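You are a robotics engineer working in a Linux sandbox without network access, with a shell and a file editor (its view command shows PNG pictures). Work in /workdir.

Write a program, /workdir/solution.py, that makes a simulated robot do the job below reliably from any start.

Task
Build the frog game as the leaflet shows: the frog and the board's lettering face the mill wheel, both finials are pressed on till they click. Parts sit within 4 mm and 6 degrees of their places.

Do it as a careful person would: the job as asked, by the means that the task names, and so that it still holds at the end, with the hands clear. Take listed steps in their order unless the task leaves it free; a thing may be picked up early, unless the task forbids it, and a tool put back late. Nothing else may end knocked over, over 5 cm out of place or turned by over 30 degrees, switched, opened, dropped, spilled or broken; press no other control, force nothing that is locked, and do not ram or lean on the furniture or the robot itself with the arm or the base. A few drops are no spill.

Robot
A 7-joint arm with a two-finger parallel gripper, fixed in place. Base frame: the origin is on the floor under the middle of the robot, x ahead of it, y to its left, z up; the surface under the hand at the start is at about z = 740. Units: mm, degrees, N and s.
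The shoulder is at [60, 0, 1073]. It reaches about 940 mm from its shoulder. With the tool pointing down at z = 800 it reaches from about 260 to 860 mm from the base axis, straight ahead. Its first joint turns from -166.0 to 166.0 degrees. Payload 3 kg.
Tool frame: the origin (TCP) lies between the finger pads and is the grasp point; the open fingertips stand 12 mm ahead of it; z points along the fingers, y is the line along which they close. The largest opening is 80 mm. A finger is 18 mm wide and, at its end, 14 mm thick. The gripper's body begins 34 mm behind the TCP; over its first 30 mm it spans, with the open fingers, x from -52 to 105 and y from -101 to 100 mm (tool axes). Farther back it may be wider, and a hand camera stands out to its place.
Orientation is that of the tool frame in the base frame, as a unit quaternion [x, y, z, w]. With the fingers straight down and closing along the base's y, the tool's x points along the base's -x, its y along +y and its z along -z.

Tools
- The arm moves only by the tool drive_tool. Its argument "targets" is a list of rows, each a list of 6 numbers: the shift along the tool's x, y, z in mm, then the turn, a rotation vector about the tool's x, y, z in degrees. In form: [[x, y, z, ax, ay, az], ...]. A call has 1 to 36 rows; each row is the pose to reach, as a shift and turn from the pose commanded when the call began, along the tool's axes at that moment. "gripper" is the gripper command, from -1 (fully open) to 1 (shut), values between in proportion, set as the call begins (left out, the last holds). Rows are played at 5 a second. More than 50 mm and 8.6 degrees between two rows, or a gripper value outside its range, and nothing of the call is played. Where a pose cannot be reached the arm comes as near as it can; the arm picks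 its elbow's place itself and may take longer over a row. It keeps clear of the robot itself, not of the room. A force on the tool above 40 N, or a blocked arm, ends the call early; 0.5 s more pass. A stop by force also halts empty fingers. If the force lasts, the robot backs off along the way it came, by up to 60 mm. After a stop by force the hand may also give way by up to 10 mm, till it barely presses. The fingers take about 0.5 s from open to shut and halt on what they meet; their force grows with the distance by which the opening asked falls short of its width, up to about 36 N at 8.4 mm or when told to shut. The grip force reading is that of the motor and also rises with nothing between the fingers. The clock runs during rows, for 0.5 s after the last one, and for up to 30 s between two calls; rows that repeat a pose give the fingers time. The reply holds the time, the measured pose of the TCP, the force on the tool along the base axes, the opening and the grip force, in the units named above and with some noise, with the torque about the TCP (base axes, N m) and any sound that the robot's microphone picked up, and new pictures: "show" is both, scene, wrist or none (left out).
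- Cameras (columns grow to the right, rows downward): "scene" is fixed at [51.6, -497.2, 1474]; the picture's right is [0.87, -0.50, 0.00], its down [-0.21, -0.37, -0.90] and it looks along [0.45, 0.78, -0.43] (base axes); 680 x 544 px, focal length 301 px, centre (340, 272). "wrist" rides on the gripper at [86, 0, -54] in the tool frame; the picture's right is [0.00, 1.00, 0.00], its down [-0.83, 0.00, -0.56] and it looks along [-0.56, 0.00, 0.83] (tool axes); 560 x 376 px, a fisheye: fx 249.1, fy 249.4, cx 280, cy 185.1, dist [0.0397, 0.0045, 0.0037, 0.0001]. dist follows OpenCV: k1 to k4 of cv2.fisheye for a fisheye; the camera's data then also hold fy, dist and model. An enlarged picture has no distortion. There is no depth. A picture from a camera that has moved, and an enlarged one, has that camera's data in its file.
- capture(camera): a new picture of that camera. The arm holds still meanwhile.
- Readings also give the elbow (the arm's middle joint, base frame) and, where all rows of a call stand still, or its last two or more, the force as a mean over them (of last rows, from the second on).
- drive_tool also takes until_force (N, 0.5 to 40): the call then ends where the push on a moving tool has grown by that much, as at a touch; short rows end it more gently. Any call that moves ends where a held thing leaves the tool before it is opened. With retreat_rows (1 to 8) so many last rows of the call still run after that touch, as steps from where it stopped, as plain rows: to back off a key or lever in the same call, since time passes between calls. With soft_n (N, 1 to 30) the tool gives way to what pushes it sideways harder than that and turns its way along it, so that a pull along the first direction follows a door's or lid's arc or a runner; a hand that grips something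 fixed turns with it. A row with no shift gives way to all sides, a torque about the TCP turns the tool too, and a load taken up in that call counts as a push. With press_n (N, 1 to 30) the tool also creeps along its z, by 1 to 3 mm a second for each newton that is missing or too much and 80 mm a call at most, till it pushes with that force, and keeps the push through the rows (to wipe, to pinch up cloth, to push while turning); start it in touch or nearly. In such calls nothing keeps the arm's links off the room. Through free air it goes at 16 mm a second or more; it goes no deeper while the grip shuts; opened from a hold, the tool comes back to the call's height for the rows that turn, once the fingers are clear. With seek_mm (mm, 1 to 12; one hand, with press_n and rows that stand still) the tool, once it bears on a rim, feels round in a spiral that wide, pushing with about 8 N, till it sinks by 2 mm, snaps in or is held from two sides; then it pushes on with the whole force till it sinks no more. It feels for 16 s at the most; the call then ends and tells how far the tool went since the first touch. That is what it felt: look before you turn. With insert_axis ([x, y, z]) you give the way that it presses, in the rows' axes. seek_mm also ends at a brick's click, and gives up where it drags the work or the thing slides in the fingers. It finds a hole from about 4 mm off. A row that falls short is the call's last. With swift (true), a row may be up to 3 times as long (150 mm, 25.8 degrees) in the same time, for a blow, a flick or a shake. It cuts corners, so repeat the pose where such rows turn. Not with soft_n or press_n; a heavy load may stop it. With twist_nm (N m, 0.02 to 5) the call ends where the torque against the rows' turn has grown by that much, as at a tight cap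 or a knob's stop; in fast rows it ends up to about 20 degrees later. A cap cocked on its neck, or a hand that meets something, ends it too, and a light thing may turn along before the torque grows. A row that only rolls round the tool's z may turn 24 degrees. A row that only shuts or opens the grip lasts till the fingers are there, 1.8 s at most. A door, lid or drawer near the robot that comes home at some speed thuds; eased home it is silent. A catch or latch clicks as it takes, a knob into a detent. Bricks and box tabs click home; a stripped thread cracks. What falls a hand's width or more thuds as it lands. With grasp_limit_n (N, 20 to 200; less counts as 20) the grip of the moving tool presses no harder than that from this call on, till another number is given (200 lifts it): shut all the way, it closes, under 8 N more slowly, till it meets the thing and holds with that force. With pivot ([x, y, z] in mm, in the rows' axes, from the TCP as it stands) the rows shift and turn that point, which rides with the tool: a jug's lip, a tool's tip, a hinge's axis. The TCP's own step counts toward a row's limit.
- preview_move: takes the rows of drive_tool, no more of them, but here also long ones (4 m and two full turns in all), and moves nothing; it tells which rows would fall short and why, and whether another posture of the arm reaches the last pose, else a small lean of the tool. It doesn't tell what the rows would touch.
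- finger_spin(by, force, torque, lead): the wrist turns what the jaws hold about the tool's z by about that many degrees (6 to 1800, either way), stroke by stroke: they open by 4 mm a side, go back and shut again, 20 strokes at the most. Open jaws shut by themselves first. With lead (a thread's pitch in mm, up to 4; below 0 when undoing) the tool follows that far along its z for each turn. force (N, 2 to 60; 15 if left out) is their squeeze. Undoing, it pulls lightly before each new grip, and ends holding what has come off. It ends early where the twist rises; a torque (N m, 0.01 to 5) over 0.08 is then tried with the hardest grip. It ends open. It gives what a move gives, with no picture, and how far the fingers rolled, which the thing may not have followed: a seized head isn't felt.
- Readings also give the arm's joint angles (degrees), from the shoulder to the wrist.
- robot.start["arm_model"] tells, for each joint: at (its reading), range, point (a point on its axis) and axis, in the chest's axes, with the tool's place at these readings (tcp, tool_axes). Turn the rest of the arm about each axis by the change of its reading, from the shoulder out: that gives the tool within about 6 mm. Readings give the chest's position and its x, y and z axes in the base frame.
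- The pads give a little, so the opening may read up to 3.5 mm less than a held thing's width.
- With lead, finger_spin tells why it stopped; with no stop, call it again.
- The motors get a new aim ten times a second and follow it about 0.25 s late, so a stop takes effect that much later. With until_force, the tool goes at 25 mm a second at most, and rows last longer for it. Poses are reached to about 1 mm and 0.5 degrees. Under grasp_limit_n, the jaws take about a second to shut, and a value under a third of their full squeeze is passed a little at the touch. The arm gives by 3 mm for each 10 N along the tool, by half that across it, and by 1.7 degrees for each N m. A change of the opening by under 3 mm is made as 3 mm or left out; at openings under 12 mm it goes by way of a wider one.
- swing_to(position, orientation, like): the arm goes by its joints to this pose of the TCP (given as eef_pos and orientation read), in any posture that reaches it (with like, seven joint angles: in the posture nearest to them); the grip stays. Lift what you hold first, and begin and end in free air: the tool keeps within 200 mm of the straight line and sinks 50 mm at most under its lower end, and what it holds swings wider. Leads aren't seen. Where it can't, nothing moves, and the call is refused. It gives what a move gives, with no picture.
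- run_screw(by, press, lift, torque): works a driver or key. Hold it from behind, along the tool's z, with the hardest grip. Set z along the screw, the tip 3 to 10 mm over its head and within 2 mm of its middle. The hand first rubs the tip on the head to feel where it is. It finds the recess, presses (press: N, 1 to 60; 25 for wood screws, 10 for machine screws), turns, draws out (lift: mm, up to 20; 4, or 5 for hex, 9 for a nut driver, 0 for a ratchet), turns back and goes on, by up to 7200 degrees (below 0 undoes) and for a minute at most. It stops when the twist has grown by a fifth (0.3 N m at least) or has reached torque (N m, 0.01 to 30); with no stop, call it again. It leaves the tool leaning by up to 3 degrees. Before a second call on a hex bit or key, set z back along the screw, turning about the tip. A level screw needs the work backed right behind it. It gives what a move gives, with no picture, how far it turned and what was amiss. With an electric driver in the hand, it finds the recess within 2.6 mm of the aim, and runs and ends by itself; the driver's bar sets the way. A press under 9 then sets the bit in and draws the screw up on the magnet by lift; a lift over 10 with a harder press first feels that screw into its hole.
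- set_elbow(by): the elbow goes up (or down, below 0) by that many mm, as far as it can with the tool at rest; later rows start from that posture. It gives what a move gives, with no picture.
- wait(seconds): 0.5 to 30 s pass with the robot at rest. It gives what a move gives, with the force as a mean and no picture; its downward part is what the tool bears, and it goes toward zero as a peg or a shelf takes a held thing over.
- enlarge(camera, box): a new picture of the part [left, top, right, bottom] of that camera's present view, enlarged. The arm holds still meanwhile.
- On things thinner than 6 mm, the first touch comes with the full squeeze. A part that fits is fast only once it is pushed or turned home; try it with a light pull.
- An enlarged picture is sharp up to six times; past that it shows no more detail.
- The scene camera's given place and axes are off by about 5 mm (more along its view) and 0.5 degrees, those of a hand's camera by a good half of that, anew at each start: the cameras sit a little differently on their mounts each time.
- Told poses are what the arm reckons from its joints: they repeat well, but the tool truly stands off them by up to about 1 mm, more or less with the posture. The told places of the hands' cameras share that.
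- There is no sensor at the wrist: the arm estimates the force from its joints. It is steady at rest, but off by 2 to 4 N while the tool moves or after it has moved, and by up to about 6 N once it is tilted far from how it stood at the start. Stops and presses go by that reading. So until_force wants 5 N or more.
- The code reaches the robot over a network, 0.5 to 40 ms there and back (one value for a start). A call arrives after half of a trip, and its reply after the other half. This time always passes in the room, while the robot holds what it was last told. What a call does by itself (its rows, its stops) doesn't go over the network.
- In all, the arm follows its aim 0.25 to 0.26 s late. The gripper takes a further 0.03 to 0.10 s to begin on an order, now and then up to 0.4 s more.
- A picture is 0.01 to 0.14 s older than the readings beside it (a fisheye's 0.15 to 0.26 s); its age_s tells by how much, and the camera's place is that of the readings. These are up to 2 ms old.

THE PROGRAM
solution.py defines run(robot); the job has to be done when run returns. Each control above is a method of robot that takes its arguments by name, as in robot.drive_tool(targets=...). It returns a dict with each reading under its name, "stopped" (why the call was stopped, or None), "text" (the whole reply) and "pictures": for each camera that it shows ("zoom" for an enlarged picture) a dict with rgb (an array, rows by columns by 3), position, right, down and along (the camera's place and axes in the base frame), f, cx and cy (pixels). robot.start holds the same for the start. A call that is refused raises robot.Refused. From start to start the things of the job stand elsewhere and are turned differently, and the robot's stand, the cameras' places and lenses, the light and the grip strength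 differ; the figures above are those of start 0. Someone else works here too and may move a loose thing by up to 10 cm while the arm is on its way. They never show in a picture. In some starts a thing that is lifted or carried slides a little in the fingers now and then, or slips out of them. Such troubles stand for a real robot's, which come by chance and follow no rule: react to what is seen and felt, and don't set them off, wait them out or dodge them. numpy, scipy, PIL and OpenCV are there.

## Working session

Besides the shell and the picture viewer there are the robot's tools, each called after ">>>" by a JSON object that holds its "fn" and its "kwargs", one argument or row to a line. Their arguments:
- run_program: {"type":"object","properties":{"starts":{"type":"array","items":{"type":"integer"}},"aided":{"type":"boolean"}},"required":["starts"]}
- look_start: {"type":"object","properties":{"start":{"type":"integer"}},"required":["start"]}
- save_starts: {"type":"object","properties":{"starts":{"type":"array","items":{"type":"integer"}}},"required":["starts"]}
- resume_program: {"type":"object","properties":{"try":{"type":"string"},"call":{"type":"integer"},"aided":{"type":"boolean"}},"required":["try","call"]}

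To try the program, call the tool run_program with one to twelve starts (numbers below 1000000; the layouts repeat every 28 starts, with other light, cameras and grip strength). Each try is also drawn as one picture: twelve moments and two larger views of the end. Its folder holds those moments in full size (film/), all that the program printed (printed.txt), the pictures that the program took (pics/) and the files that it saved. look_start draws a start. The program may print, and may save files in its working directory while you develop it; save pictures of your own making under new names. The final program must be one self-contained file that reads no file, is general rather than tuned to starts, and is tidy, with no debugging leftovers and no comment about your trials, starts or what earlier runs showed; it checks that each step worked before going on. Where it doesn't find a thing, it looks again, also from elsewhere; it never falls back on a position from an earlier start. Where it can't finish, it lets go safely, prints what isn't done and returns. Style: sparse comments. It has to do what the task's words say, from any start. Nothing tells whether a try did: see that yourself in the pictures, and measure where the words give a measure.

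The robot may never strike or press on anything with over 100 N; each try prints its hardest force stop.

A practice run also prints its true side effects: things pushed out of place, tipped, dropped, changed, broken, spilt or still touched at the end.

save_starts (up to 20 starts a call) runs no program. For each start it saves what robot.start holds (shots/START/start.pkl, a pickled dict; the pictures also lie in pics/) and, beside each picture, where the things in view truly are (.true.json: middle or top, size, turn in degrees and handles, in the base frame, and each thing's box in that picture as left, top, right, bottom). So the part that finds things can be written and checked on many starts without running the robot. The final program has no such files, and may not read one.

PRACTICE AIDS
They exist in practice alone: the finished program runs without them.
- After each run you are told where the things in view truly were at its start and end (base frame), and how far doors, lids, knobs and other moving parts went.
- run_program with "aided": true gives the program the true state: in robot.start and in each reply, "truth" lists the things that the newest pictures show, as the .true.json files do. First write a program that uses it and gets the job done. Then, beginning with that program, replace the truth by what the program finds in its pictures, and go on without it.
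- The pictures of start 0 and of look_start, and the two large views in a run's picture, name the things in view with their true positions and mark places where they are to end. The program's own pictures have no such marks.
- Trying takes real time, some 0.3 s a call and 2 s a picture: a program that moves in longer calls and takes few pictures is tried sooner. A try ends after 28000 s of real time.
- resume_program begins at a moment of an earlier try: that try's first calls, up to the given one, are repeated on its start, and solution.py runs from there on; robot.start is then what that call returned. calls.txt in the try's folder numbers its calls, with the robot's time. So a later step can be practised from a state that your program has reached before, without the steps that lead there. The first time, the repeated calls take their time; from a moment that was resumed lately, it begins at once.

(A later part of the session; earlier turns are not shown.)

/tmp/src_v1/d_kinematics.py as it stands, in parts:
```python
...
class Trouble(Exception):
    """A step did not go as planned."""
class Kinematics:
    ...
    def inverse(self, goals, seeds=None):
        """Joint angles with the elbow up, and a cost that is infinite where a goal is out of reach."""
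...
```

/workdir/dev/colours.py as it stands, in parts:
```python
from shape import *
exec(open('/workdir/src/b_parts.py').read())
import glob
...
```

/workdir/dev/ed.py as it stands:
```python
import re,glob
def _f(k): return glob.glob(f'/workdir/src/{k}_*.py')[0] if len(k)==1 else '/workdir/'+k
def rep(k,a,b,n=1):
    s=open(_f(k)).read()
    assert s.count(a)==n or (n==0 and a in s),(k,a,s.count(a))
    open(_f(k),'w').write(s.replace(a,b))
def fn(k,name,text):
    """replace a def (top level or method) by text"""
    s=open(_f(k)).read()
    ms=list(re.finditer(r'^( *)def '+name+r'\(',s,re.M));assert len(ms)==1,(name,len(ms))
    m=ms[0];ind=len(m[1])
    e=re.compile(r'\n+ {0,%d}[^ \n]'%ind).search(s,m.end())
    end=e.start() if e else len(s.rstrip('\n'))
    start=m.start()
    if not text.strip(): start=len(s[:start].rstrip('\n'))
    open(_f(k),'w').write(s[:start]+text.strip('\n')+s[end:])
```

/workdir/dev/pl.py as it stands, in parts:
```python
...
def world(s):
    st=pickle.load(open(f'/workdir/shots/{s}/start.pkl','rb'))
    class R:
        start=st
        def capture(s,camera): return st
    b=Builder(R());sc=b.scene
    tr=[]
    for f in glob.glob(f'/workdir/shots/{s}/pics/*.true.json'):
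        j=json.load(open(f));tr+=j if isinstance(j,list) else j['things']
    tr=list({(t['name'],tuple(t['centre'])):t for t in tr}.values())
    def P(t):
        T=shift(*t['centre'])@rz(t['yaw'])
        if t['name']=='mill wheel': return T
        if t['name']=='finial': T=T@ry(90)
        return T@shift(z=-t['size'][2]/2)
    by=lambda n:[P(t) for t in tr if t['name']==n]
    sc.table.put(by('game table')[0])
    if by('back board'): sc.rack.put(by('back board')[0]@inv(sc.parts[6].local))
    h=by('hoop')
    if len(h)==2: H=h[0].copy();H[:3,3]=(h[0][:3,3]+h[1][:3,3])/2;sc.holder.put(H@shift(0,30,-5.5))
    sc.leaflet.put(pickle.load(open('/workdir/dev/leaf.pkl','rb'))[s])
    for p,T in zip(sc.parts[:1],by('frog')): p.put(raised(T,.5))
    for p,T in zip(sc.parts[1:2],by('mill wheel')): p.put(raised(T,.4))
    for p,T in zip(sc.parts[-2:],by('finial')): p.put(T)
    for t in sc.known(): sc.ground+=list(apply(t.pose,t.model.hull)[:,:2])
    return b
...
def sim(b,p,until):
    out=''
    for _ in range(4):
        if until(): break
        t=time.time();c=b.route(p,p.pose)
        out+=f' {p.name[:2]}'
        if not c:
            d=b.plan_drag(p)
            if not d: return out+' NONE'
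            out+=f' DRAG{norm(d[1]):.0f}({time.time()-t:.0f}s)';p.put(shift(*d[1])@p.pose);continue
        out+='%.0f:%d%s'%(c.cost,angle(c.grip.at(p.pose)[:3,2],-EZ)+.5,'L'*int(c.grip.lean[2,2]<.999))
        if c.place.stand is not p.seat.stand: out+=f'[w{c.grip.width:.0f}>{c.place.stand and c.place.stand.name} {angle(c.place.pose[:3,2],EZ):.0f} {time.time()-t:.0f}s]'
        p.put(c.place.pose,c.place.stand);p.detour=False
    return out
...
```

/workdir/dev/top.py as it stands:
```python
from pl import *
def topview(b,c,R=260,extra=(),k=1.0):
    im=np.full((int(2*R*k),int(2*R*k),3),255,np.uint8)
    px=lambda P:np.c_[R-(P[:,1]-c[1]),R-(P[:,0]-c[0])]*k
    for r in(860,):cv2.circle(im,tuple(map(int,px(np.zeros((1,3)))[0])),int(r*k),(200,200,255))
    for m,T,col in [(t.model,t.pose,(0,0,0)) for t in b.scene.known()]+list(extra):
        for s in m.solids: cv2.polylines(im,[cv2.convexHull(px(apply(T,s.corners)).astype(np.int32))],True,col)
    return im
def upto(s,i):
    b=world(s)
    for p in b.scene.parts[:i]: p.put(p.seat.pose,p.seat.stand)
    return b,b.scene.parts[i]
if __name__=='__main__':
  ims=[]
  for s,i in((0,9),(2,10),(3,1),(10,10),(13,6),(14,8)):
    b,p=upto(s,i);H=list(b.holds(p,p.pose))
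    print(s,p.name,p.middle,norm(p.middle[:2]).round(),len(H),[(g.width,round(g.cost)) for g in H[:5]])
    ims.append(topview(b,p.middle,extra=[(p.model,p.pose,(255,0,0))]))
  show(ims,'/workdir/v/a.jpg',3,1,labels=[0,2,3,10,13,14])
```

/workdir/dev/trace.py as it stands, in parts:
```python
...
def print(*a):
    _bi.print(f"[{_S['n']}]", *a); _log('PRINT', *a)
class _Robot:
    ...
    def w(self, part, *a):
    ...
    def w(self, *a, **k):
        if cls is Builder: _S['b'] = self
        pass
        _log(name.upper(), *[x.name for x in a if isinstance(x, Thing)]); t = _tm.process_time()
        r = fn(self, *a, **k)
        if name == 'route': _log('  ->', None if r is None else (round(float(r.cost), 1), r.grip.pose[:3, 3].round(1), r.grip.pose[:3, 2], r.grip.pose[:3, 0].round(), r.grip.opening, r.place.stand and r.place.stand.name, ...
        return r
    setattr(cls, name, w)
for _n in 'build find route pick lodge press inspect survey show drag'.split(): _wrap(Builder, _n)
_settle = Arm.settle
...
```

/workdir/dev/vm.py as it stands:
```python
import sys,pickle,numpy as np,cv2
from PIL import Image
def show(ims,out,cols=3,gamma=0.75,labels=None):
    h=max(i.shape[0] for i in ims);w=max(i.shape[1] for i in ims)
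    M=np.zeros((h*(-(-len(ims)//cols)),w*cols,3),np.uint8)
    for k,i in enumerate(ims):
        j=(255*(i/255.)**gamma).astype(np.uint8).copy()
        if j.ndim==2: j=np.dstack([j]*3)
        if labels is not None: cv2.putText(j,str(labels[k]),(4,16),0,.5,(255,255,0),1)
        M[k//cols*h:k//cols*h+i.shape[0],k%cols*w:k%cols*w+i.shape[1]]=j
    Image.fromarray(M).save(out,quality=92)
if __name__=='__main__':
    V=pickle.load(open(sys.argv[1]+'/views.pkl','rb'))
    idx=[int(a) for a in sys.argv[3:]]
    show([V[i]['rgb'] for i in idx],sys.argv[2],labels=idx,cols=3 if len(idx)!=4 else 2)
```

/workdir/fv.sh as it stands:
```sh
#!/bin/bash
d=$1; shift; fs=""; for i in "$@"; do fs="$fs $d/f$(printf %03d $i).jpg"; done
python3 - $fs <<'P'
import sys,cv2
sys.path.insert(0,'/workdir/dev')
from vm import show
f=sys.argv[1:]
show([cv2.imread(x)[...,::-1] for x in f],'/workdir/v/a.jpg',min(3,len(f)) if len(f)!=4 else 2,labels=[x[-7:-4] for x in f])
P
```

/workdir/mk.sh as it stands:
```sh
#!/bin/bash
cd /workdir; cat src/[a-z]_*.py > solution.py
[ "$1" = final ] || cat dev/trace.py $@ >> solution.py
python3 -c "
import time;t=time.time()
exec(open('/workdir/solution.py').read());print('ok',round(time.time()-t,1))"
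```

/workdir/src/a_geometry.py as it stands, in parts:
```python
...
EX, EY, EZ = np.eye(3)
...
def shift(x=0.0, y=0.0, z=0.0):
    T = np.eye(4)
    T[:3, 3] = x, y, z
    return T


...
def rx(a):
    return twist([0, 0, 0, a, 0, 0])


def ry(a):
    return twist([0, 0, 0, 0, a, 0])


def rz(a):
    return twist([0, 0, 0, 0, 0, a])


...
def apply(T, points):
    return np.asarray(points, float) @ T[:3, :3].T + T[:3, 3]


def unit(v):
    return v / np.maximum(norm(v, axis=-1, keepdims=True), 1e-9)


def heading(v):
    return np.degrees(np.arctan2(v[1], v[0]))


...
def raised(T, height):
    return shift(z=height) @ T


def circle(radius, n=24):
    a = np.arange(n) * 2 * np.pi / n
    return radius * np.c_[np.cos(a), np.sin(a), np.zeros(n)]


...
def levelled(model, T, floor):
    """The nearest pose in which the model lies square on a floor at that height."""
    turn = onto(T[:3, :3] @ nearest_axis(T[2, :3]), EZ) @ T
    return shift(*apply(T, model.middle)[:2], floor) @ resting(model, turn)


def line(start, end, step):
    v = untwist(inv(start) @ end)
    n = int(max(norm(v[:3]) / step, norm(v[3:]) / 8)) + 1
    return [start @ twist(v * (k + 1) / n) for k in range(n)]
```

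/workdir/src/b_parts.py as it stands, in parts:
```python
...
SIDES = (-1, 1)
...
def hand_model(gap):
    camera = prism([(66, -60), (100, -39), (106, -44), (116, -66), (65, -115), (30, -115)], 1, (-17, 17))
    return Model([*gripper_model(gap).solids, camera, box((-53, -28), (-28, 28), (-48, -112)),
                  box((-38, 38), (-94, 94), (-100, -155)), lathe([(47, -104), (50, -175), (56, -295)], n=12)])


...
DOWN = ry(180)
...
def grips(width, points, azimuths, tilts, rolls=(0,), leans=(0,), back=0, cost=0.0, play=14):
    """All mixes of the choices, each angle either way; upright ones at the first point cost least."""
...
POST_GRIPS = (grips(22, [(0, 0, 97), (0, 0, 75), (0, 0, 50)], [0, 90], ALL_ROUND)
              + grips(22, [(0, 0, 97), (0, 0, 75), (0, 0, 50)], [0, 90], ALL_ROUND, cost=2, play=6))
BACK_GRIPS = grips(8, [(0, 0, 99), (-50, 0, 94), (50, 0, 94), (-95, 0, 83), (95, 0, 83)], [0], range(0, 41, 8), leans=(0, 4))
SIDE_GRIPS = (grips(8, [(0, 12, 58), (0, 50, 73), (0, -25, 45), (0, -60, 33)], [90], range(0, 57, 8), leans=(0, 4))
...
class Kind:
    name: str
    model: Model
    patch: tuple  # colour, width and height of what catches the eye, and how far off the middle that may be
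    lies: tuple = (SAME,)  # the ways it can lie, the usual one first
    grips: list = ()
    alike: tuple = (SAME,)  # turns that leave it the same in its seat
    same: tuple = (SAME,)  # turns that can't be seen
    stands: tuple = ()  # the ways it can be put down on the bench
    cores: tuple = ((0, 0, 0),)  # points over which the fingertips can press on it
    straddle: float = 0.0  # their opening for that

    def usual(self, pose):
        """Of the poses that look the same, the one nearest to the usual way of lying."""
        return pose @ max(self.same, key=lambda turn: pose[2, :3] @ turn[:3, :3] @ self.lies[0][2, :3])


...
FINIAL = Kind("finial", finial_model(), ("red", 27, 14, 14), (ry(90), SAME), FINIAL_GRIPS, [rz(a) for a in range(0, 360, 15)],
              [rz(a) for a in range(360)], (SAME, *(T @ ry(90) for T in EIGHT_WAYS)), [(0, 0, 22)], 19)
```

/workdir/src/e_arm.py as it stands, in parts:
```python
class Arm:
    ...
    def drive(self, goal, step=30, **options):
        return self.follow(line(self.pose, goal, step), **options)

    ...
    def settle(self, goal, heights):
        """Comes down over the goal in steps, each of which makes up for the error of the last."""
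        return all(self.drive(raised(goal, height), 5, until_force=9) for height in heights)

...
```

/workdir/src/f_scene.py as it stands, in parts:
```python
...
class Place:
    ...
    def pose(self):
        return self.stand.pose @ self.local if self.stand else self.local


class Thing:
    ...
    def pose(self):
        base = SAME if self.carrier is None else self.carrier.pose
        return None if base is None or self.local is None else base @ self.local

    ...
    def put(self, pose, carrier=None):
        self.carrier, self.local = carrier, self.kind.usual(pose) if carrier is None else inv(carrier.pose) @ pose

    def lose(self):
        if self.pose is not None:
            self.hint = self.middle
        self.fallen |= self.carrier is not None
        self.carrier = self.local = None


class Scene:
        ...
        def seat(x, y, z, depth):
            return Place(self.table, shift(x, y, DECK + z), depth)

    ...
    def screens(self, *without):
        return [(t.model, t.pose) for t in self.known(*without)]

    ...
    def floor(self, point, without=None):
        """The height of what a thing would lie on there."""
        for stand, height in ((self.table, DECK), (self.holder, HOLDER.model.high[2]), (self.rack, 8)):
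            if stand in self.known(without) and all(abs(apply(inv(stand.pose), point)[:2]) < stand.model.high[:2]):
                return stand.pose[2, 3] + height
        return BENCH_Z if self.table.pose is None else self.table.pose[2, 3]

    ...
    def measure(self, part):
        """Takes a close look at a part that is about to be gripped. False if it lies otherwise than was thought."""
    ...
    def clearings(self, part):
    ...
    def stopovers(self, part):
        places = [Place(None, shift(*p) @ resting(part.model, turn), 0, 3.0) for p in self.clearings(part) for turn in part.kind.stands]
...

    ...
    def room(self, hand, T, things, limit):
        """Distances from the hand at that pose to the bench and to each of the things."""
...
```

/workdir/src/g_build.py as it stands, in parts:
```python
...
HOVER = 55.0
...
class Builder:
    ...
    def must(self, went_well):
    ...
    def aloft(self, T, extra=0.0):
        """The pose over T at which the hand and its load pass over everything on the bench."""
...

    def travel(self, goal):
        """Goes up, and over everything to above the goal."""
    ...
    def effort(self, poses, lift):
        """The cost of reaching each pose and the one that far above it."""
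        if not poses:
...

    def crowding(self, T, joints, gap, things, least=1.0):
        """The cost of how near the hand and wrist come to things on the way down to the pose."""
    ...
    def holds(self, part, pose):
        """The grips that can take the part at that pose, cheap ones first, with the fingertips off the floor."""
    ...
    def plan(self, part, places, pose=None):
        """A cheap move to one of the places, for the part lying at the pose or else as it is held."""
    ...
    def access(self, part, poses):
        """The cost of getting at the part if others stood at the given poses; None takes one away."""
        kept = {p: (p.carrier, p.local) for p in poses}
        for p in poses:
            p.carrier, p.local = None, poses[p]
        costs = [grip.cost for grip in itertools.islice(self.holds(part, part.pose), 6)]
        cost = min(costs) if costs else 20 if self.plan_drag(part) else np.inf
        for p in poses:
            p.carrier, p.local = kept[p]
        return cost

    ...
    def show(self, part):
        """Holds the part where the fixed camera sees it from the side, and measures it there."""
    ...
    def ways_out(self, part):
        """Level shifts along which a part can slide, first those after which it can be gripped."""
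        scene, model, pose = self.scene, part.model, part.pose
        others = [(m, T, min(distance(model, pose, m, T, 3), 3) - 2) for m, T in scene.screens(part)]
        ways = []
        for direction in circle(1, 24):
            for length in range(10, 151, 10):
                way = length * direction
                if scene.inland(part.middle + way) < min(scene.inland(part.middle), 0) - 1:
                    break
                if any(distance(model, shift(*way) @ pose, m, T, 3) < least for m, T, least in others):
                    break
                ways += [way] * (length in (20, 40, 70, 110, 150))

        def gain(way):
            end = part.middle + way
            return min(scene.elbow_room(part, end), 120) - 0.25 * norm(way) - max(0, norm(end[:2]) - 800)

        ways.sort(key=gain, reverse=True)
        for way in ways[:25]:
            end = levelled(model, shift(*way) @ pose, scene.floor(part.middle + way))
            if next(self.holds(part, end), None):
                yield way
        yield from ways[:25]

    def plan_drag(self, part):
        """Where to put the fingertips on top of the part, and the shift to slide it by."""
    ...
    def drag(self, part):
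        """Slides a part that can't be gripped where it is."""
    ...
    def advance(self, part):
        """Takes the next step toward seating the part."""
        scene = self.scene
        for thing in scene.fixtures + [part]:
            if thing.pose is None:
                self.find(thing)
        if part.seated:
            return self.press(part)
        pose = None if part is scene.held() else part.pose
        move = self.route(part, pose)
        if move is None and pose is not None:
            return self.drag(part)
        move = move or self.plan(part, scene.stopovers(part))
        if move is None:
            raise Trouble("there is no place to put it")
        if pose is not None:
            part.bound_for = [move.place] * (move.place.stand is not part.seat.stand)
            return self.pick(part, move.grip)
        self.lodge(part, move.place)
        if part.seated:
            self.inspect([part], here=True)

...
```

```bash
cd /workdir && cat > dev/t2.py <<'E'
from top import *
b,p=upto(10,4);p.detour=True
S=b.scene.stopovers(p);print(len(S),b.scene.clearings(p))
print([ (m:=b.plan(p,[p.seat],s.pose)) and round(m.cost) for s in S[:8]],[ (m:=b.plan(p,[s],p.pose)) and round(m.cost) for s in S[:8]])
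b,_=upto(0,4);f=b.scene.parts[9]
c=apply(f.pose,[0,0,22]);ax=heading(f.pose[:3,2])
others=b.scene.screens(f)
print(apply(inv(b.scene.leaflet.pose),c),apply(inv(b.scene.table.pose),c))
for z in (4,8,11,14):
  R=[]
  for az in range(-60,61,5):
    for tilt in range(-45,46,5):
      for roll in (0,-10,10):
        for flip in (0,):
          T=shift(*c+z*EZ)@rz(ax+az+flip)@DOWN@ry(tilt)@rx(roll)@shift(np.clip(tilt/3,-9,9),0,-12)
          r=b.scene.room(hand_model(19),T,others[:4],12)
          R.append((r.min().round(1),az,tilt,roll,r[[1,4]].round(1),T))
  R.sort(key=lambda r:-r[0])
  for r in R[:3]+[next(r for r in R if r[3]==0)]:
    q,k=b.effort([r[-1]],HOVER)
    print(z,r[:-1],k,b.crowding(r[-1],q[0],19,others))
E
cd dev && timeout 550 python3 t2.py
```

```text
23 [array([593., 222., 740.]), array([213., 502., 740.]), array([533., 262., 740.])]
[3, 3, 5, 5, 3, None, 3, 3] [None, None, None, None, None, None, None, None]
[  82.35 -134.12   13.82] [-190.82  105.27   14.  ]
4 (np.float64(11.8), 60, 10, -10, array([11.8, 12. ])) [inf] inf
4 (np.float64(10.3), 55, 10, -10, array([10.3, 12. ])) [inf] inf
4 (np.float64(9.6), 50, 15, -10, array([11.2,  9.6])) [inf] inf
4 (np.float64(9.4), 60, 10, 0, array([ 9.4, 10.5])) [inf] inf
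8 (np.float64(12.0), 55, 10, -10, array([12., 12.])) [inf] inf
8 (np.float64(12.0), 60, 10, -10, array([12., 12.])) [inf] 0.0
8 (np.float64(11.6), 55, 15, -10, array([12. , 11.6])) [inf] inf
8 (np.float64(11.5), 55, 10, 0, array([11.5, 11.9])) [inf] inf
11 (np.float64(12.0), 55, 10, 0, array([12., 12.])) [inf] inf
11 (np.float64(12.0), 55, 10, -10, array([12., 12.])) [inf] inf
11 (np.float64(12.0), 55, 15, -10, array([12., 12.])) [inf] inf
11 (np.float64(12.0), 55, 10, 0, array([12., 12.])) [inf] inf
14 (np.float64(12.0), 55, 10, 0, array([12., 12.])) [inf] inf
14 (np.float64(12.0), 55, 10, -10, array([12., 12.])) [inf] inf
14 (np.float64(12.0), 55, 15, -10, array([12., 12.])) [inf] inf
14 (np.float64(12.0), 55, 10, 0, array([12., 12.])) [inf] inf
```

```bash
cd /workdir && cat > dev/t2.py <<'E'
from top import *
b,_=upto(0,4);f=b.scene.parts[9]
c=apply(f.pose,[0,0,22]);ax=heading(c-b.kinematics.shoulder)
others=b.scene.screens(f)
ims=[]
for z in (-4,2,8,14):
  R=[];P=[];A=[]
  for az in range(0,360,5):
    for tilt in range(-45,46,5):
      for roll in (0,-8,8,-16,16):
          P.append(shift(*c+z*EZ)@rz(ax+az)@DOWN@ry(tilt)@rx(roll)@shift(np.clip(tilt/3,-9,9),0,-12));A.append((az,tilt,roll))
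  q,k=b.effort(P,HOVER)
  for i in np.flatnonzero(np.isfinite(k)):
          r=np.min([b.scene.room(hand_model(19),raised(P[i],h),others[:4],12) for h in (0,40,160)],0)
          R.append((r.min().round(1),A[i],r[[1,4]].round(1),i))
  R.sort(key=lambda r:-r[0])
  for r in R[:2]+[r for r in R if r[1][2]==0][:2]:
    print(z,r[:-1],k[r[-1]].round(1),b.crowding(P[r[-1]],q[r[-1]],19,others),b.crowding(P[r[-1]],q[r[-1]],19,others[:3]))
  ims.append(topview(b,f.middle,R=240,extra=[(f.model,f.pose,(255,0,0)),(hand_model(19),P[R[0][-1]],(0,160,0))]))
show(ims,'/workdir/v/a.jpg',4,1)
E
cd dev && timeout 550 python3 t2.py
```

```text
-4 (np.float64(-1.0), (10, -15, -16), array([-1. , 10.4])) 0.0 inf inf
-4 (np.float64(-1.1), (10, -10, -16), array([-1.1,  8.9])) 1.1 inf inf
-4 (np.float64(-8.4), (0, -5, 0), array([-8.4, 12. ])) 1.2 inf inf
-4 (np.float64(-8.4), (355, -5, 0), array([-8.4, 12. ])) 1.2 inf inf
2 (np.float64(1.7), (15, -15, -16), array([1.7, 5.9])) 0.1 2.159470716680017 1.6421309599096796
2 (np.float64(-0.5), (20, -15, -16), array([-0. , -0.5])) 0.6 inf inf
2 (np.float64(-3.5), (150, 10, 0), array([-3.5, -1.4])) 0.0 inf inf
2 (np.float64(-3.5), (155, 10, 0), array([-3.5, -3.5])) 0.0 inf inf
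8 (np.float64(4.8), (325, 5, -16), array([ 4.8, 12. ])) 0.7 0.7287713609194101 0.7287713609194101
8 (np.float64(4.4), (15, -15, -16), array([4.4, 9. ])) 0.1 0.9250579605400695 0.7966387419901584
8 (np.float64(-0.5), (150, 10, 0), array([ 0.1, -0.5])) 0.0 inf inf
8 (np.float64(-0.6), (155, 10, 0), array([ 0.9, -0.6])) 0.0 inf inf
14 (np.float64(6.9), (15, -15, -16), array([ 6.9, 12. ])) 0.1 0.4599896577968556 0.4599896577968556
14 (np.float64(4.9), (330, 0, -8), array([ 4.9, 12. ])) 1.2 0.7065880949118163 0.7065880949118163
14 (np.float64(3.2), (185, 15, 0), array([3.2, 6.8])) 0.1 1.450012481656788 1.0673101168519732
14 (np.float64(3.1), (190, 15, 0), array([3.1, 6.6])) 0.6 1.498898512599181 1.0922301303414113
```

View /workdir/v/a.jpg

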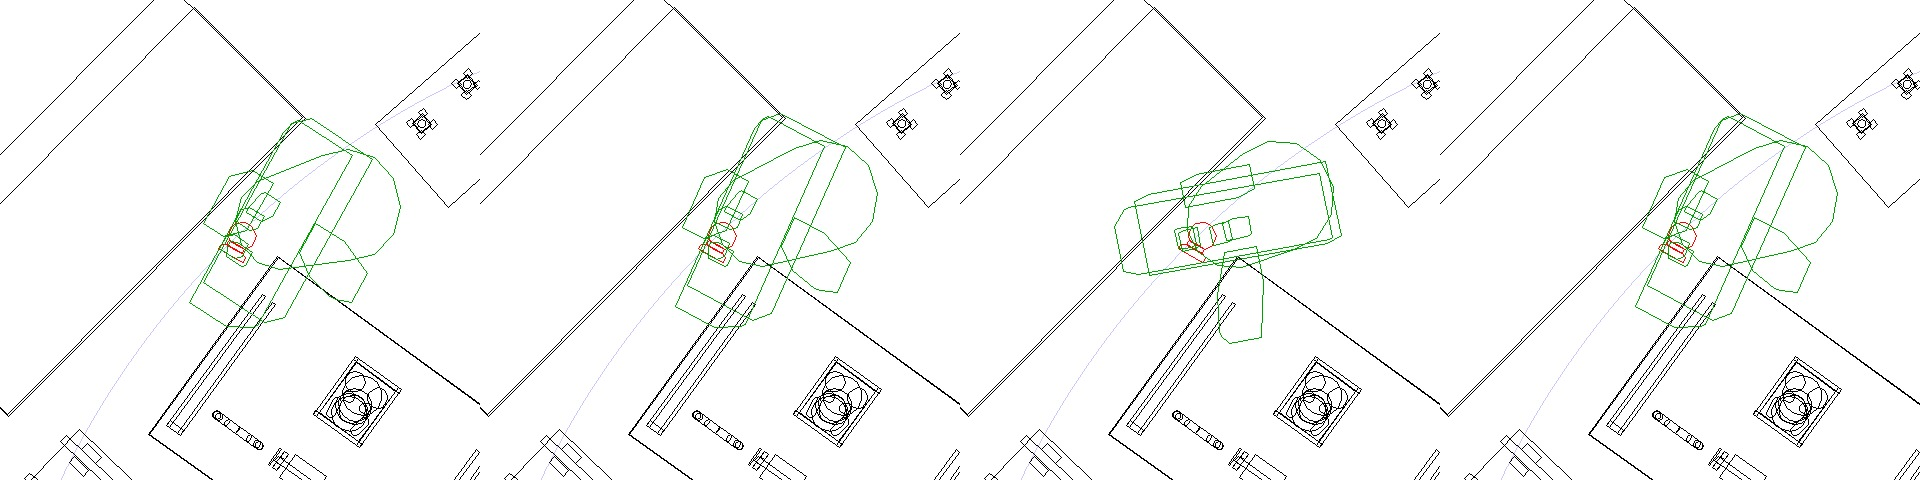

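```bash
cd /workdir && cat > /tmp/e.py <<'E'
import sys,re;sys.path.insert(0,'/workdir/dev')
from ed import *
rep('b','''    cores: tuple = ((0, 0, 0),)  # points over which the fingertips can press on it
    straddle: float = 0.0  # their opening for that
''','')
rep('b',''', [(0, 0, 22)], 19)''',')')
s=open('/workdir/src/b_parts.py').read()
s=re.sub(r', cores=\[.*\]\)',')',s)
open('/workdir/src/b_parts.py','w').write(s)
rep('b','''ALL_ROUND, cost=2, play=6))''','''ALL_ROUND, cost=2, play=6)
              + grips(22, [(0, 0, 97), (0, 0, 75)], [0, 90], (35, 45, 55), back=9, cost=2))''')
rep('g','for direction in circle(1, 24):','for direction in apply(rz(heading(pose[:3, 2])), circle(1, 4 if part.kind is FINIAL else 16)):')
fn('g','plan_drag','''
    def plan_nudge(self, part):
        """Where to put one finger of the open hand behind the part, and the shift to push it by."""
        others, middle = self.scene.screens(part), part.middle
        points = apply(part.pose, part.model.wire) - middle
        turns = list(itertools.product(range(0, 360, 15), range(-45, 46, 15), (0, -12, 12), SIDES))
        hands = [rz(heading(middle - self.kinematics.shoulder) + a) @ DOWN @ ry(tilt) @ rx(roll) @ shift(0, 47 * side, -12)
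                 for a, tilt, roll, side in turns]
        awkward = [abs(tilt) / 30 + abs(roll) / 12 for _, tilt, roll, _ in turns]
        for way in self.ways_out(part):
            ahead = unit(way)
            lane = points[abs(points @ np.cross(EZ, ahead)) < 14]
            rear = lane[lane @ ahead < (lane @ ahead).min() + 6]
            tip = shift(*((rear @ ahead).min() - 15) * ahead + max(rear[:, 2].mean(), points[:, 2].min() + 5) * EZ)
            poses = [shift(*middle) @ tip @ hand for hand in hands]
            joints, costs = self.effort(poses, HOVER)
            costs += [extra + 3 * (1 + side * T[:3, 1] @ -ahead) for extra, T, (*_, side) in zip(awkward, poses, turns)]
            for k in np.argsort(costs)[:np.isfinite(costs).sum()]:
                if self.crowding(poses[k], joints[k], 80, [*others, (part.model, part.pose)], 3) < np.inf:
                    path = line(poses[k], shift(*way) @ poses[k], 20)
                    checks = zip(path, *self.kinematics.inverse(path, joints[k]))
                    if all(cost + self.crowding(T, q, 80, others) < np.inf for T, q, cost in checks):
                        return tip @ hands[k], way + 8 * ahead
''')
fn('g','drag','''
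    def nudge(self, part):
        """Pushes a part that can't be gripped where it is."""
        arm, plan = self.arm, self.plan_nudge(part)
        if plan is None:
            part.lose()
            raise Trouble("there is no way to get at it")
        behind, way = plan
        self.travel(shift(*part.middle) @ behind)
        self.must(arm.drive(shift(*part.middle + HOVER * EZ) @ behind, 12, gripper=-1))
        if not self.scene.measure(part):
            return
        self.must(arm.settle(shift(*part.middle) @ behind, (35, 4, 0)))
        start = arm.pose
        arm.drive(shift(*way) @ start, 3, until_force=9)
        part.put(arm.pose @ inv(start) @ part.pose)
        part.lose()
        self.must(arm.drive(shift(*-4 * unit(way)) @ arm.pose, 3) and arm.drive(self.aloft(arm.pose), 15))
''')
rep('g','self.plan_drag(part)','self.plan_nudge(part)')
rep('g','self.drag(part)','self.nudge(part)')
rep('dev/pl.py','plan_drag','plan_nudge')
rep('dev/trace.py','show drag','show nudge')
E
python3 /tmp/e.py && ./mk.sh && cd dev && (timeout 550 python3 pl.py 0 & timeout 550 python3 pl.py 10; wait)
```

```text
[0] ok 0.7
10: fr1:0 mi1:0 ho3:28 ho0:10 co0:0 ASIDE fi18:37[w36>None 90 19s] co0:0 ba0:0 si1:8 si0:0 fi12:27[w26>None 90 20s] fi3:45 fi3:45
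 0: fr1:0 mi1:0 ho3:28 ho0:10 co0:0 co1:12 ba0:8 si1:0 si1:8 fi NONE fi11:0[w26>None 90 17s] fi3:45
```

```bash
cd /workdir && cat > dev/t2.py <<'E'
from top import *
ims=[]
for s,j in ((0,9),(10,10)):
  b,_=upto(s,4);f=b.scene.parts[j];sc=b.scene
  built = {p: p.seat.pose for p in sc.parts if p.kind is not FINIAL};P=sc.parts[4:6]
  for n,d in (('now',{}),('built',built),('bare',dict.fromkeys(P)),('posts',{p:built[p] for p in P})):
    t=time.time();print(s,n,b.access(f,d),round(time.time()-t))
  print([w.round()[:2].tolist() for w in b.ways_out(f)])
  r=b.plan_nudge(f)
  if r:
    print(r[1],r[0]);T=shift(*f.middle)@r[0]
    ims.append(topview(b,f.middle,R=240,extra=[(f.model,f.pose,(255,0,0)),(f.model,shift(*r[1])@f.pose,(255,0,255)),(hand_model(80),T,(0,160,0))]))
show(ims,'/workdir/v/a.jpg',2,1)
E
cd dev && timeout 550 python3 t2.py
```

```text
0 now inf 26
0 built inf 31
0 bare inf 27
0 posts inf 29
[[17.0, -10.0], [35.0, -20.0], [61.0, -35.0], [-17.0, 10.0], [-35.0, 20.0], [-10.0, -17.0], [-61.0, 35.0], [-95.0, 55.0], [17.0, -10.0], [-130.0, 75.0], [35.0, -20.0], [10.0, 17.0], [61.0, -35.0]]
10 now inf 16
10 built 20 12
10 bare 8.031485277527352 0
10 posts 20 13
[[-150.0, -10.0], [-110.0, -8.0], [-70.0, -5.0], [-150.0, -10.0], [-110.0, -8.0], [-40.0, -3.0], [-20.0, -1.0], [-70.0, -5.0], [1.0, -20.0], [3.0, -40.0], [5.0, -70.0], [20.0, 1.0], [40.0, 3.0], [-1.0, 20.0], [8.0, -110.0], [70.0, 5.0], [-3.0, 40.0], [-5.0, 70.0]]Traceback (most recent call last):
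  File "/workdir/dev/t2.py", line 13, in <module>
    show(ims,'/workdir/v/a.jpg',2,1)
    ~~~~^^^^^^^^^^^^^^^^^^^^^^^^^^^^
  File "/workdir/dev/vm.py", line 4, in show
    h=max(i.shape[0] for i in ims);w=max(i.shape[1] for i in ims)
ValueError: max() iterable argument is empty
```

```bash
cd /workdir && cat > /tmp/e.py <<'E'
import sys,re;sys.path.insert(0,'/workdir/dev')
from ed import *
rep('g','max(rear[:, 2].mean(), points[:, 2].min() + 5)','max(rear[:, 2].max() - 6, points[:, 2].min() + 5)')
rep('g','range(0, 360, 15), range(-45, 46, 15), (0, -12, 12), SIDES','range(0, 360, 15), (0, -8, 8, -16, 16, -30, 30, -45, 45), (0, -16, 16), SIDES')
rep('g','''        ways.sort(key=gain, reverse=True)
        for way in ways[:25]:
            end = levelled(model, shift(*way) @ pose, scene.floor(part.middle + way))
            if next(self.holds(part, end), None):
                yield way
        yield from ways[:25]''','''        halfway = []
        for way in sorted(ways, key=gain, reverse=True)[:16]:
            if next(self.holds(part, levelled(model, shift(*way) @ pose, scene.floor(part.middle + way))), None):
                yield way
            elif gain(way) > gain(0 * way):
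                halfway.append(way)
        yield from halfway''')
E
python3 /tmp/e.py && cd dev && timeout 550 python3 t2.py
```

```text
0 now inf 18
0 built inf 20
0 bare inf 18
0 posts inf 18
[[17.0, -10.0], [35.0, -20.0], [61.0, -35.0]]
10 now inf 12
10 built inf 11
10 bare 8.031485277527352 0
10 posts inf 11
[[-150.0, -10.0], [-110.0, -8.0], [-70.0, -5.0], [-40.0, -3.0], [-20.0, -1.0], [1.0, -20.0], [3.0, -40.0]]Traceback (most recent call last):
  File "/workdir/dev/t2.py", line 13, in <module>
    show(ims,'/workdir/v/a.jpg',2,1)
    ~~~~^^^^^^^^^^^^^^^^^^^^^^^^^^^^
  File "/workdir/dev/vm.py", line 4, in show
    h=max(i.shape[0] for i in ims);w=max(i.shape[1] for i in ims)
ValueError: max() iterable argument is empty
```

View /workdir/v/a.jpg

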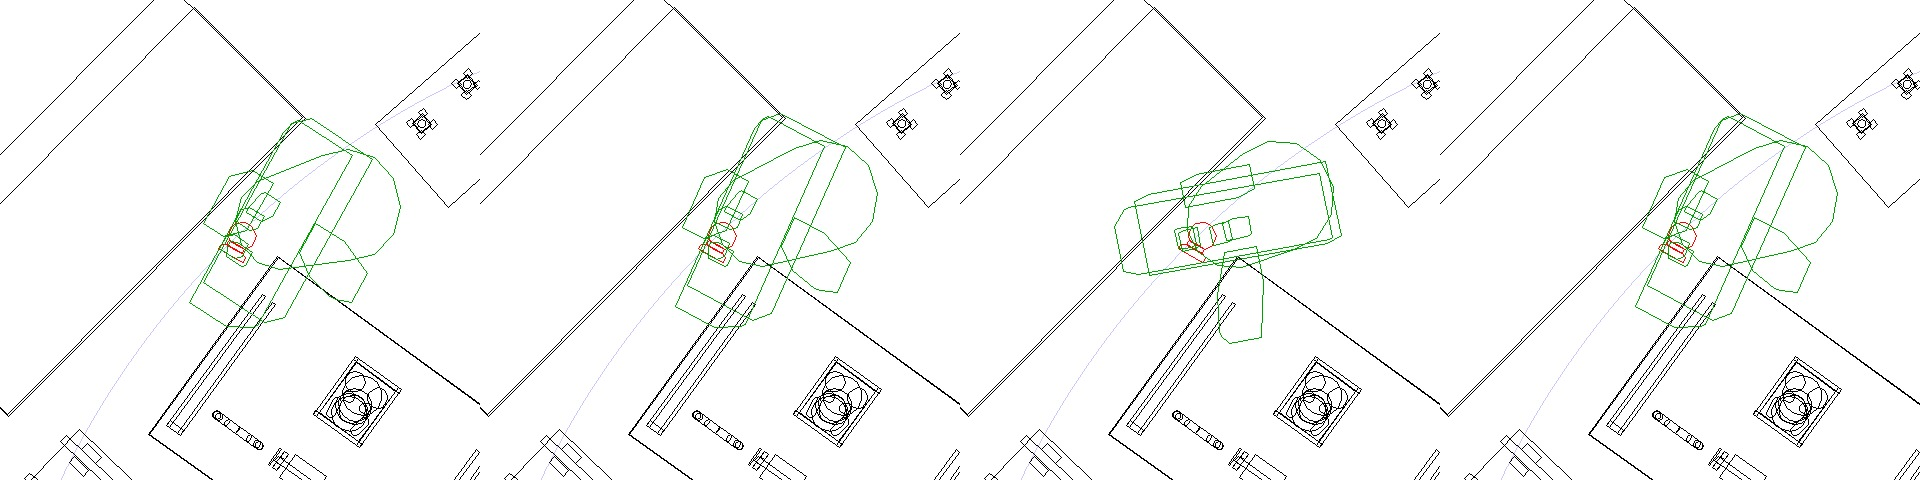

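```bash
cd /workdir && cat > dev/t2.py <<'E'
from top import *
b,_=upto(0,4);f=b.scene.parts[9]
others=b.scene.screens(f)
ims=[]
for name,c in (('base',apply(f.pose,[0,0,-12])+8*EZ),('far',apply(f.pose,[0,0,20])+6*EZ+24*apply(rz(60),EX))):
 ax=heading(c-b.kinematics.shoulder)
 for gap,sides in ((0,(0,)),(50,SIDES),(80,SIDES)):
  R=[];P=[];A=[]
  for az in range(0,360,10):
    for tilt in range(-40,41,8):
      for roll in (0,-8,8,-16,16,-24,24):
        for s in sides:
          P.append(shift(*c)@rz(ax+az)@DOWN@ry(tilt)@rx(roll)@shift(0,s*(gap/2+7),-12));A.append((az,tilt,roll,s))
  q,k=b.effort(P,HOVER)
  for i in np.flatnonzero(np.isfinite(k)):
          r=np.min([b.scene.room(hand_model(gap),raised(P[i],h),others[:4],12) for h in (0,160)],0)
          R.append((r.min().round(1),A[i],r[[0,1,4]].round(1),i))
  R.sort(key=lambda r:-r[0])
  for r in R[:2]:
    print(name,gap,r[:-1],k[r[-1]].round(1),b.crowding(P[r[-1]],q[r[-1]],gap,others))
  ims.append(topview(b,f.middle,R=200,extra=[(f.model,f.pose,(255,0,0)),(hand_model(gap),P[R[0][-1]],(0,160,0))]))
show(ims,'/workdir/v/a.jpg',3,1)
E
cd dev && timeout 550 python3 t2.py
```

```text
base 0 (np.float64(-2.4), (190, 8, 8, 0), array([12. , -2.4, -0.6])) 1.4 inf
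base 0 (np.float64(-3.0), (180, 8, 8, 0), array([12. , -3. , -0.7])) 0.2 inf
base 50 (np.float64(-0.1), (350, 0, -24, 1), array([12. , -0.1, 12. ])) 1.4 inf
base 50 (np.float64(-0.4), (180, 8, 24, -1), array([12. , -0.4,  2.5])) 1.6 inf
base 80 (np.float64(3.4), (150, 0, -8, 1), array([12. ,  3.4,  6.6])) 0.8 1.4218534106992986
base 80 (np.float64(3.4), (330, 0, 8, -1), array([12. ,  3.4, 12. ])) 0.8 1.024229222665894
far 0 (np.float64(-1.4), (20, -16, -8, 0), array([12. ,  3.1, -1.4])) 1.0 inf
far 0 (np.float64(-2.4), (310, 8, -24, 0), array([12. , -2.4, -1.4])) 0.9 inf
far 50 (np.float64(3.8), (10, -24, 0, -1), array([12. ,  5.8,  3.8])) 0.0 1.4539369032766052
far 50 (np.float64(2.8), (10, -16, 0, -1), array([12. , 10. ,  2.8])) 0.2 1.2208282874017469
far 80 (np.float64(7.8), (10, -16, 8, -1), array([12. , 12. ,  7.8])) 0.1 0.24770062816714009
far 80 (np.float64(6.4), (20, -8, 24, -1), array([12. ,  6.4, 10.7])) 1.2 0.46853228730939445
```

View /workdir/start0/pics/000_scene.png

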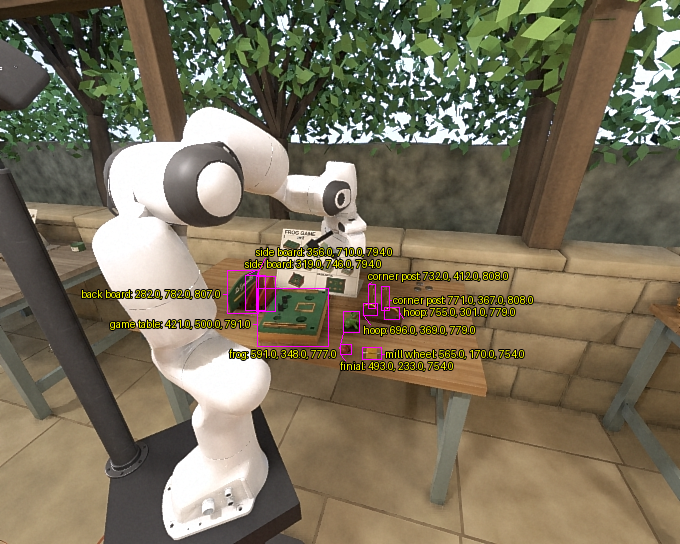

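```bash
cd /workdir && cat > /tmp/e.py <<'E'
import sys,re;sys.path.insert(0,'/workdir/dev')
from ed import *
fn('g','plan_nudge','''
    def pushes(self, part, ahead):
        """Tool poses and joint angles that put one finger of the open hand behind the part, best first."""
        things, points = self.scene.screens(), apply(part.pose, part.model.wire) - part.middle
        lane = points[abs(points @ np.cross(EZ, ahead)) < 14]
        rear = lane[lane @ ahead < (lane @ ahead).min() + 6]
        tip = part.middle + ((rear @ ahead).min() - 13) * ahead + max(rear[:, 2].max() - 6, points[:, 2].min() + 6) * EZ
        turns = list(itertools.product(range(0, 360, 10), range(-40, 41, 8), range(-16, 17, 8), SIDES))
        poses = [shift(*tip) @ rz(a) @ DOWN @ ry(tilt) @ rx(roll) @ shift(0, 47 * side, -12) for a, tilt, roll, side in turns]
        joints, costs = self.effort(poses, HOVER)
        costs += [abs(tilt) / 30 + abs(roll) / 16 - 3 * side * T[:3, 1] @ ahead for T, (_, tilt, roll, side) in zip(poses, turns)]
        free = ((costs[k] + cost, k) for k in np.argsort(costs)[:np.isfinite(costs).sum()]
                if (cost := self.crowding(poses[k], joints[k], 80, things, 1.5)) < np.inf)
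        return [(poses[k], joints[k]) for _, k in sorted(itertools.islice(free, 30))]

    def plan_nudge(self, part):
        """A tool pose relative to the part's middle, and the shift by which to push from there."""
        pushes = lru_cache(maxsize=None)(lambda *ahead: self.pushes(part, np.array(ahead)))
        others = self.scene.screens(part)
        for way in self.ways_out(part):
            for start, joints in pushes(*unit(way).round(4)):
                path = line(start, shift(*way + 5 * unit(way)) @ start, 15)
                checks = zip(path, *self.kinematics.inverse(path, joints))
                if all(cost + self.crowding(T, q, 80, others) < np.inf for T, q, cost in checks):
                    return shift(*-part.middle) @ start, way + 5 * unit(way)
''')
E
python3 /tmp/e.py && cat > dev/t2.py <<'E'
from top import *
ims=[]
for s,j in ((0,9),):
  b,_=upto(s,4);f=b.scene.parts[j];sc=b.scene
  for it in range(3):
    t=time.time()
    print('holds',[(g.width,round(g.cost)) for g in itertools.islice(b.holds(f,f.pose),4)],[w.round()[:2].tolist() for w in b.ways_out(f)])
    r=b.plan_nudge(f);print(round(time.time()-t))
    if not r: break
    print(r[1],r[0][:3].T);T=shift(*f.middle)@r[0]
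    ims.append(topview(b,f.middle,R=200,extra=[(f.model,f.pose,(255,0,0)),(f.model,shift(*r[1])@f.pose,(255,0,255)),(hand_model(80),T,(0,160,0))]))
    f.put(shift(*r[1]-5*unit(r[1]))@f.pose)
show(ims,'/workdir/v/a.jpg',3,1)
E
cd dev && timeout 550 python3 t2.py
```

```text
holds [] [[17.0, -10.0], [35.0, -20.0], [61.0, -35.0]]
39
[ 21.65 -12.5    0.  ] [[ -1.     0.    -0.  ]
 [  0.     0.99  -0.14]
 [  0.    -0.14  -0.99]
 [-26.72 -29.45  26.16]]
holds [(36, 11)] [[17.0, -10.0], [35.0, -20.0], [61.0, -35.0], [-17.0, 10.0], [-10.0, -17.0], [-35.0, 20.0], [-61.0, 35.0]]
39
[ 21.65 -12.5    0.  ] [[ -0.64  -0.76  -0.14]
 [ -0.77   0.64   0.  ]
 [  0.09   0.11  -0.99]
 [  8.21 -16.07  19.61]]
holds [(36, 7), (36, 9), (36, 12)] [[-35.0, -61.0], [-55.0, -95.0], [-75.0, -130.0], [-20.0, -35.0], [-17.0, 10.0], [17.0, -10.0], [35.0, -20.0], [-10.0, -17.0], [-35.0, 20.0], [-61.0, 35.0], [-95.0, 55.0]]
39
[-21.65  12.5    0.  ] [[  0.77  -0.64  -0.  ]
 [ -0.64  -0.77   0.  ]
 [ -0.     0.    -1.  ]
 [ -4.1  -51.08  17.48]]
```

```bash
cd /workdir && ./mk.sh && cd dev && (time timeout 570 python3 pl.py 0 & time timeout 570 python3 pl.py 10; wait) 2>&1 | grep -v "^$\|user\|sys"
```

```text
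[0] ok 1.4
10: fr1:0 mi1:0 ho3:28 ho0:10 co0:0 ASIDE fi18:37[w36>None 90 33s] co0:0 ba0:0 si1:8 si0:0 fi12:27[w26>None 90 37s] fi3:45 fi3:45
real	4m36.480s
 0: fr1:0 mi1:0 ho3:28 ho0:10 ASIDE fi DRAG25(61s) fi16:17[w36>None 90 39s] co0:0 co1:12 ba0:8 si1:0 si1:8 fi3:45 fi11:0[w26>None 90 22s] fi3:45
real	6m10.589s
```

```bash
cd /workdir && grep "back board\|search stand" runs/019_start37/log.txt | grep FIT | cut -c1-90; grep "back board\|search stand" runs/016_start40/log.txt | grep FIT | cut -c1-90
```

```text
  FIT7 search stand q=0.90/0.69 n=517 [121. 759. 803.] -40/0 d  tr 
  FIT8 search stand q=0.44/0.16 n=705 [451. 408. 806.] -74/0 d  tr 
  FIT9 search stand q=0.72/0.39 n=813 [546. 502. 805.] -66/0 d  tr 
  FIT10 search stand q=0.72/0.39 n=813 [547. 502. 805.] -66/0 d  tr 
  FIT11 search stand q=0.72/0.39 n=813 [546. 502. 805.] -66/0 d  tr 
  FIT12 search stand q=0.25/0.13 n=792 [431. 600. 876.] 133/0 d  tr 
  FIT61 measure back board q=0.95/0.73 n=182 [ 82. 792. 807.] 50/0 d [ 0.7 -0.6  0.   0.  
  FIT62 measure_held back board q=0.94/0.71 n=360 [ 82. 793. 831.] 50/0 d [ 0.5 -0.5  0.4 
  FIT64 measure_held back board q=0.93/0.68 n=98 [370. 552. 990.] -140/0 d [-0.6  0.9 -0.1
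  FIT65 confirm back board q=0.97/0.61 n=185 [371. 551. 869.] -140/1 d [ 0.1 -0.   0.   0.
  FIT95 confirm back board q=0.85/0.65 n=426 [371. 551. 869.] -140/1 d [ 0.2  0.1  0.3  0.
  FIT7 search stand q=0.90/0.69 n=506 [158. 712. 803.] -50/0 d  tr 
  FIT8 search stand q=0.38/0.15 n=807 [600. 441. 806.] -125/0 d  tr 
  FIT9 search stand q=0.78/0.40 n=781 [668. 449. 806.] -43/0 d  tr 
  FIT56 measure back board q=0.96/0.73 n=184 [125. 751. 807.] 40/0 d [-0.2  0.1 -0.  -0.  
  FIT57 measure_held back board q=0.97/0.77 n=98 [124. 751. 831.] 40/0 d [ 0.  -0.1 -0.  -
  FIT58 measure_held back board q=0.96/0.61 n=100 [ 429.  471. 1001.] -154/0 d [-0.1  0.  
  FIT60 measure_held back board q=0.97/0.52 n=100 [429. 471. 869.] -153/1 d [ 0.  -0.1 -0.
  FIT61 confirm back board q=0.98/0.58 n=190 [429. 471. 870.] -154/0 d [ 0.  -0.1  0.2 -0.
  FIT95 confirm back board q=0.85/0.65 n=410 [429. 471. 870.] -153/1 d [ 0.   0.3  0.2  0.
```

```bash
cd /workdir && ./fv.sh runs/019_start37 7 62 95 65
```

```text
(no output)
```

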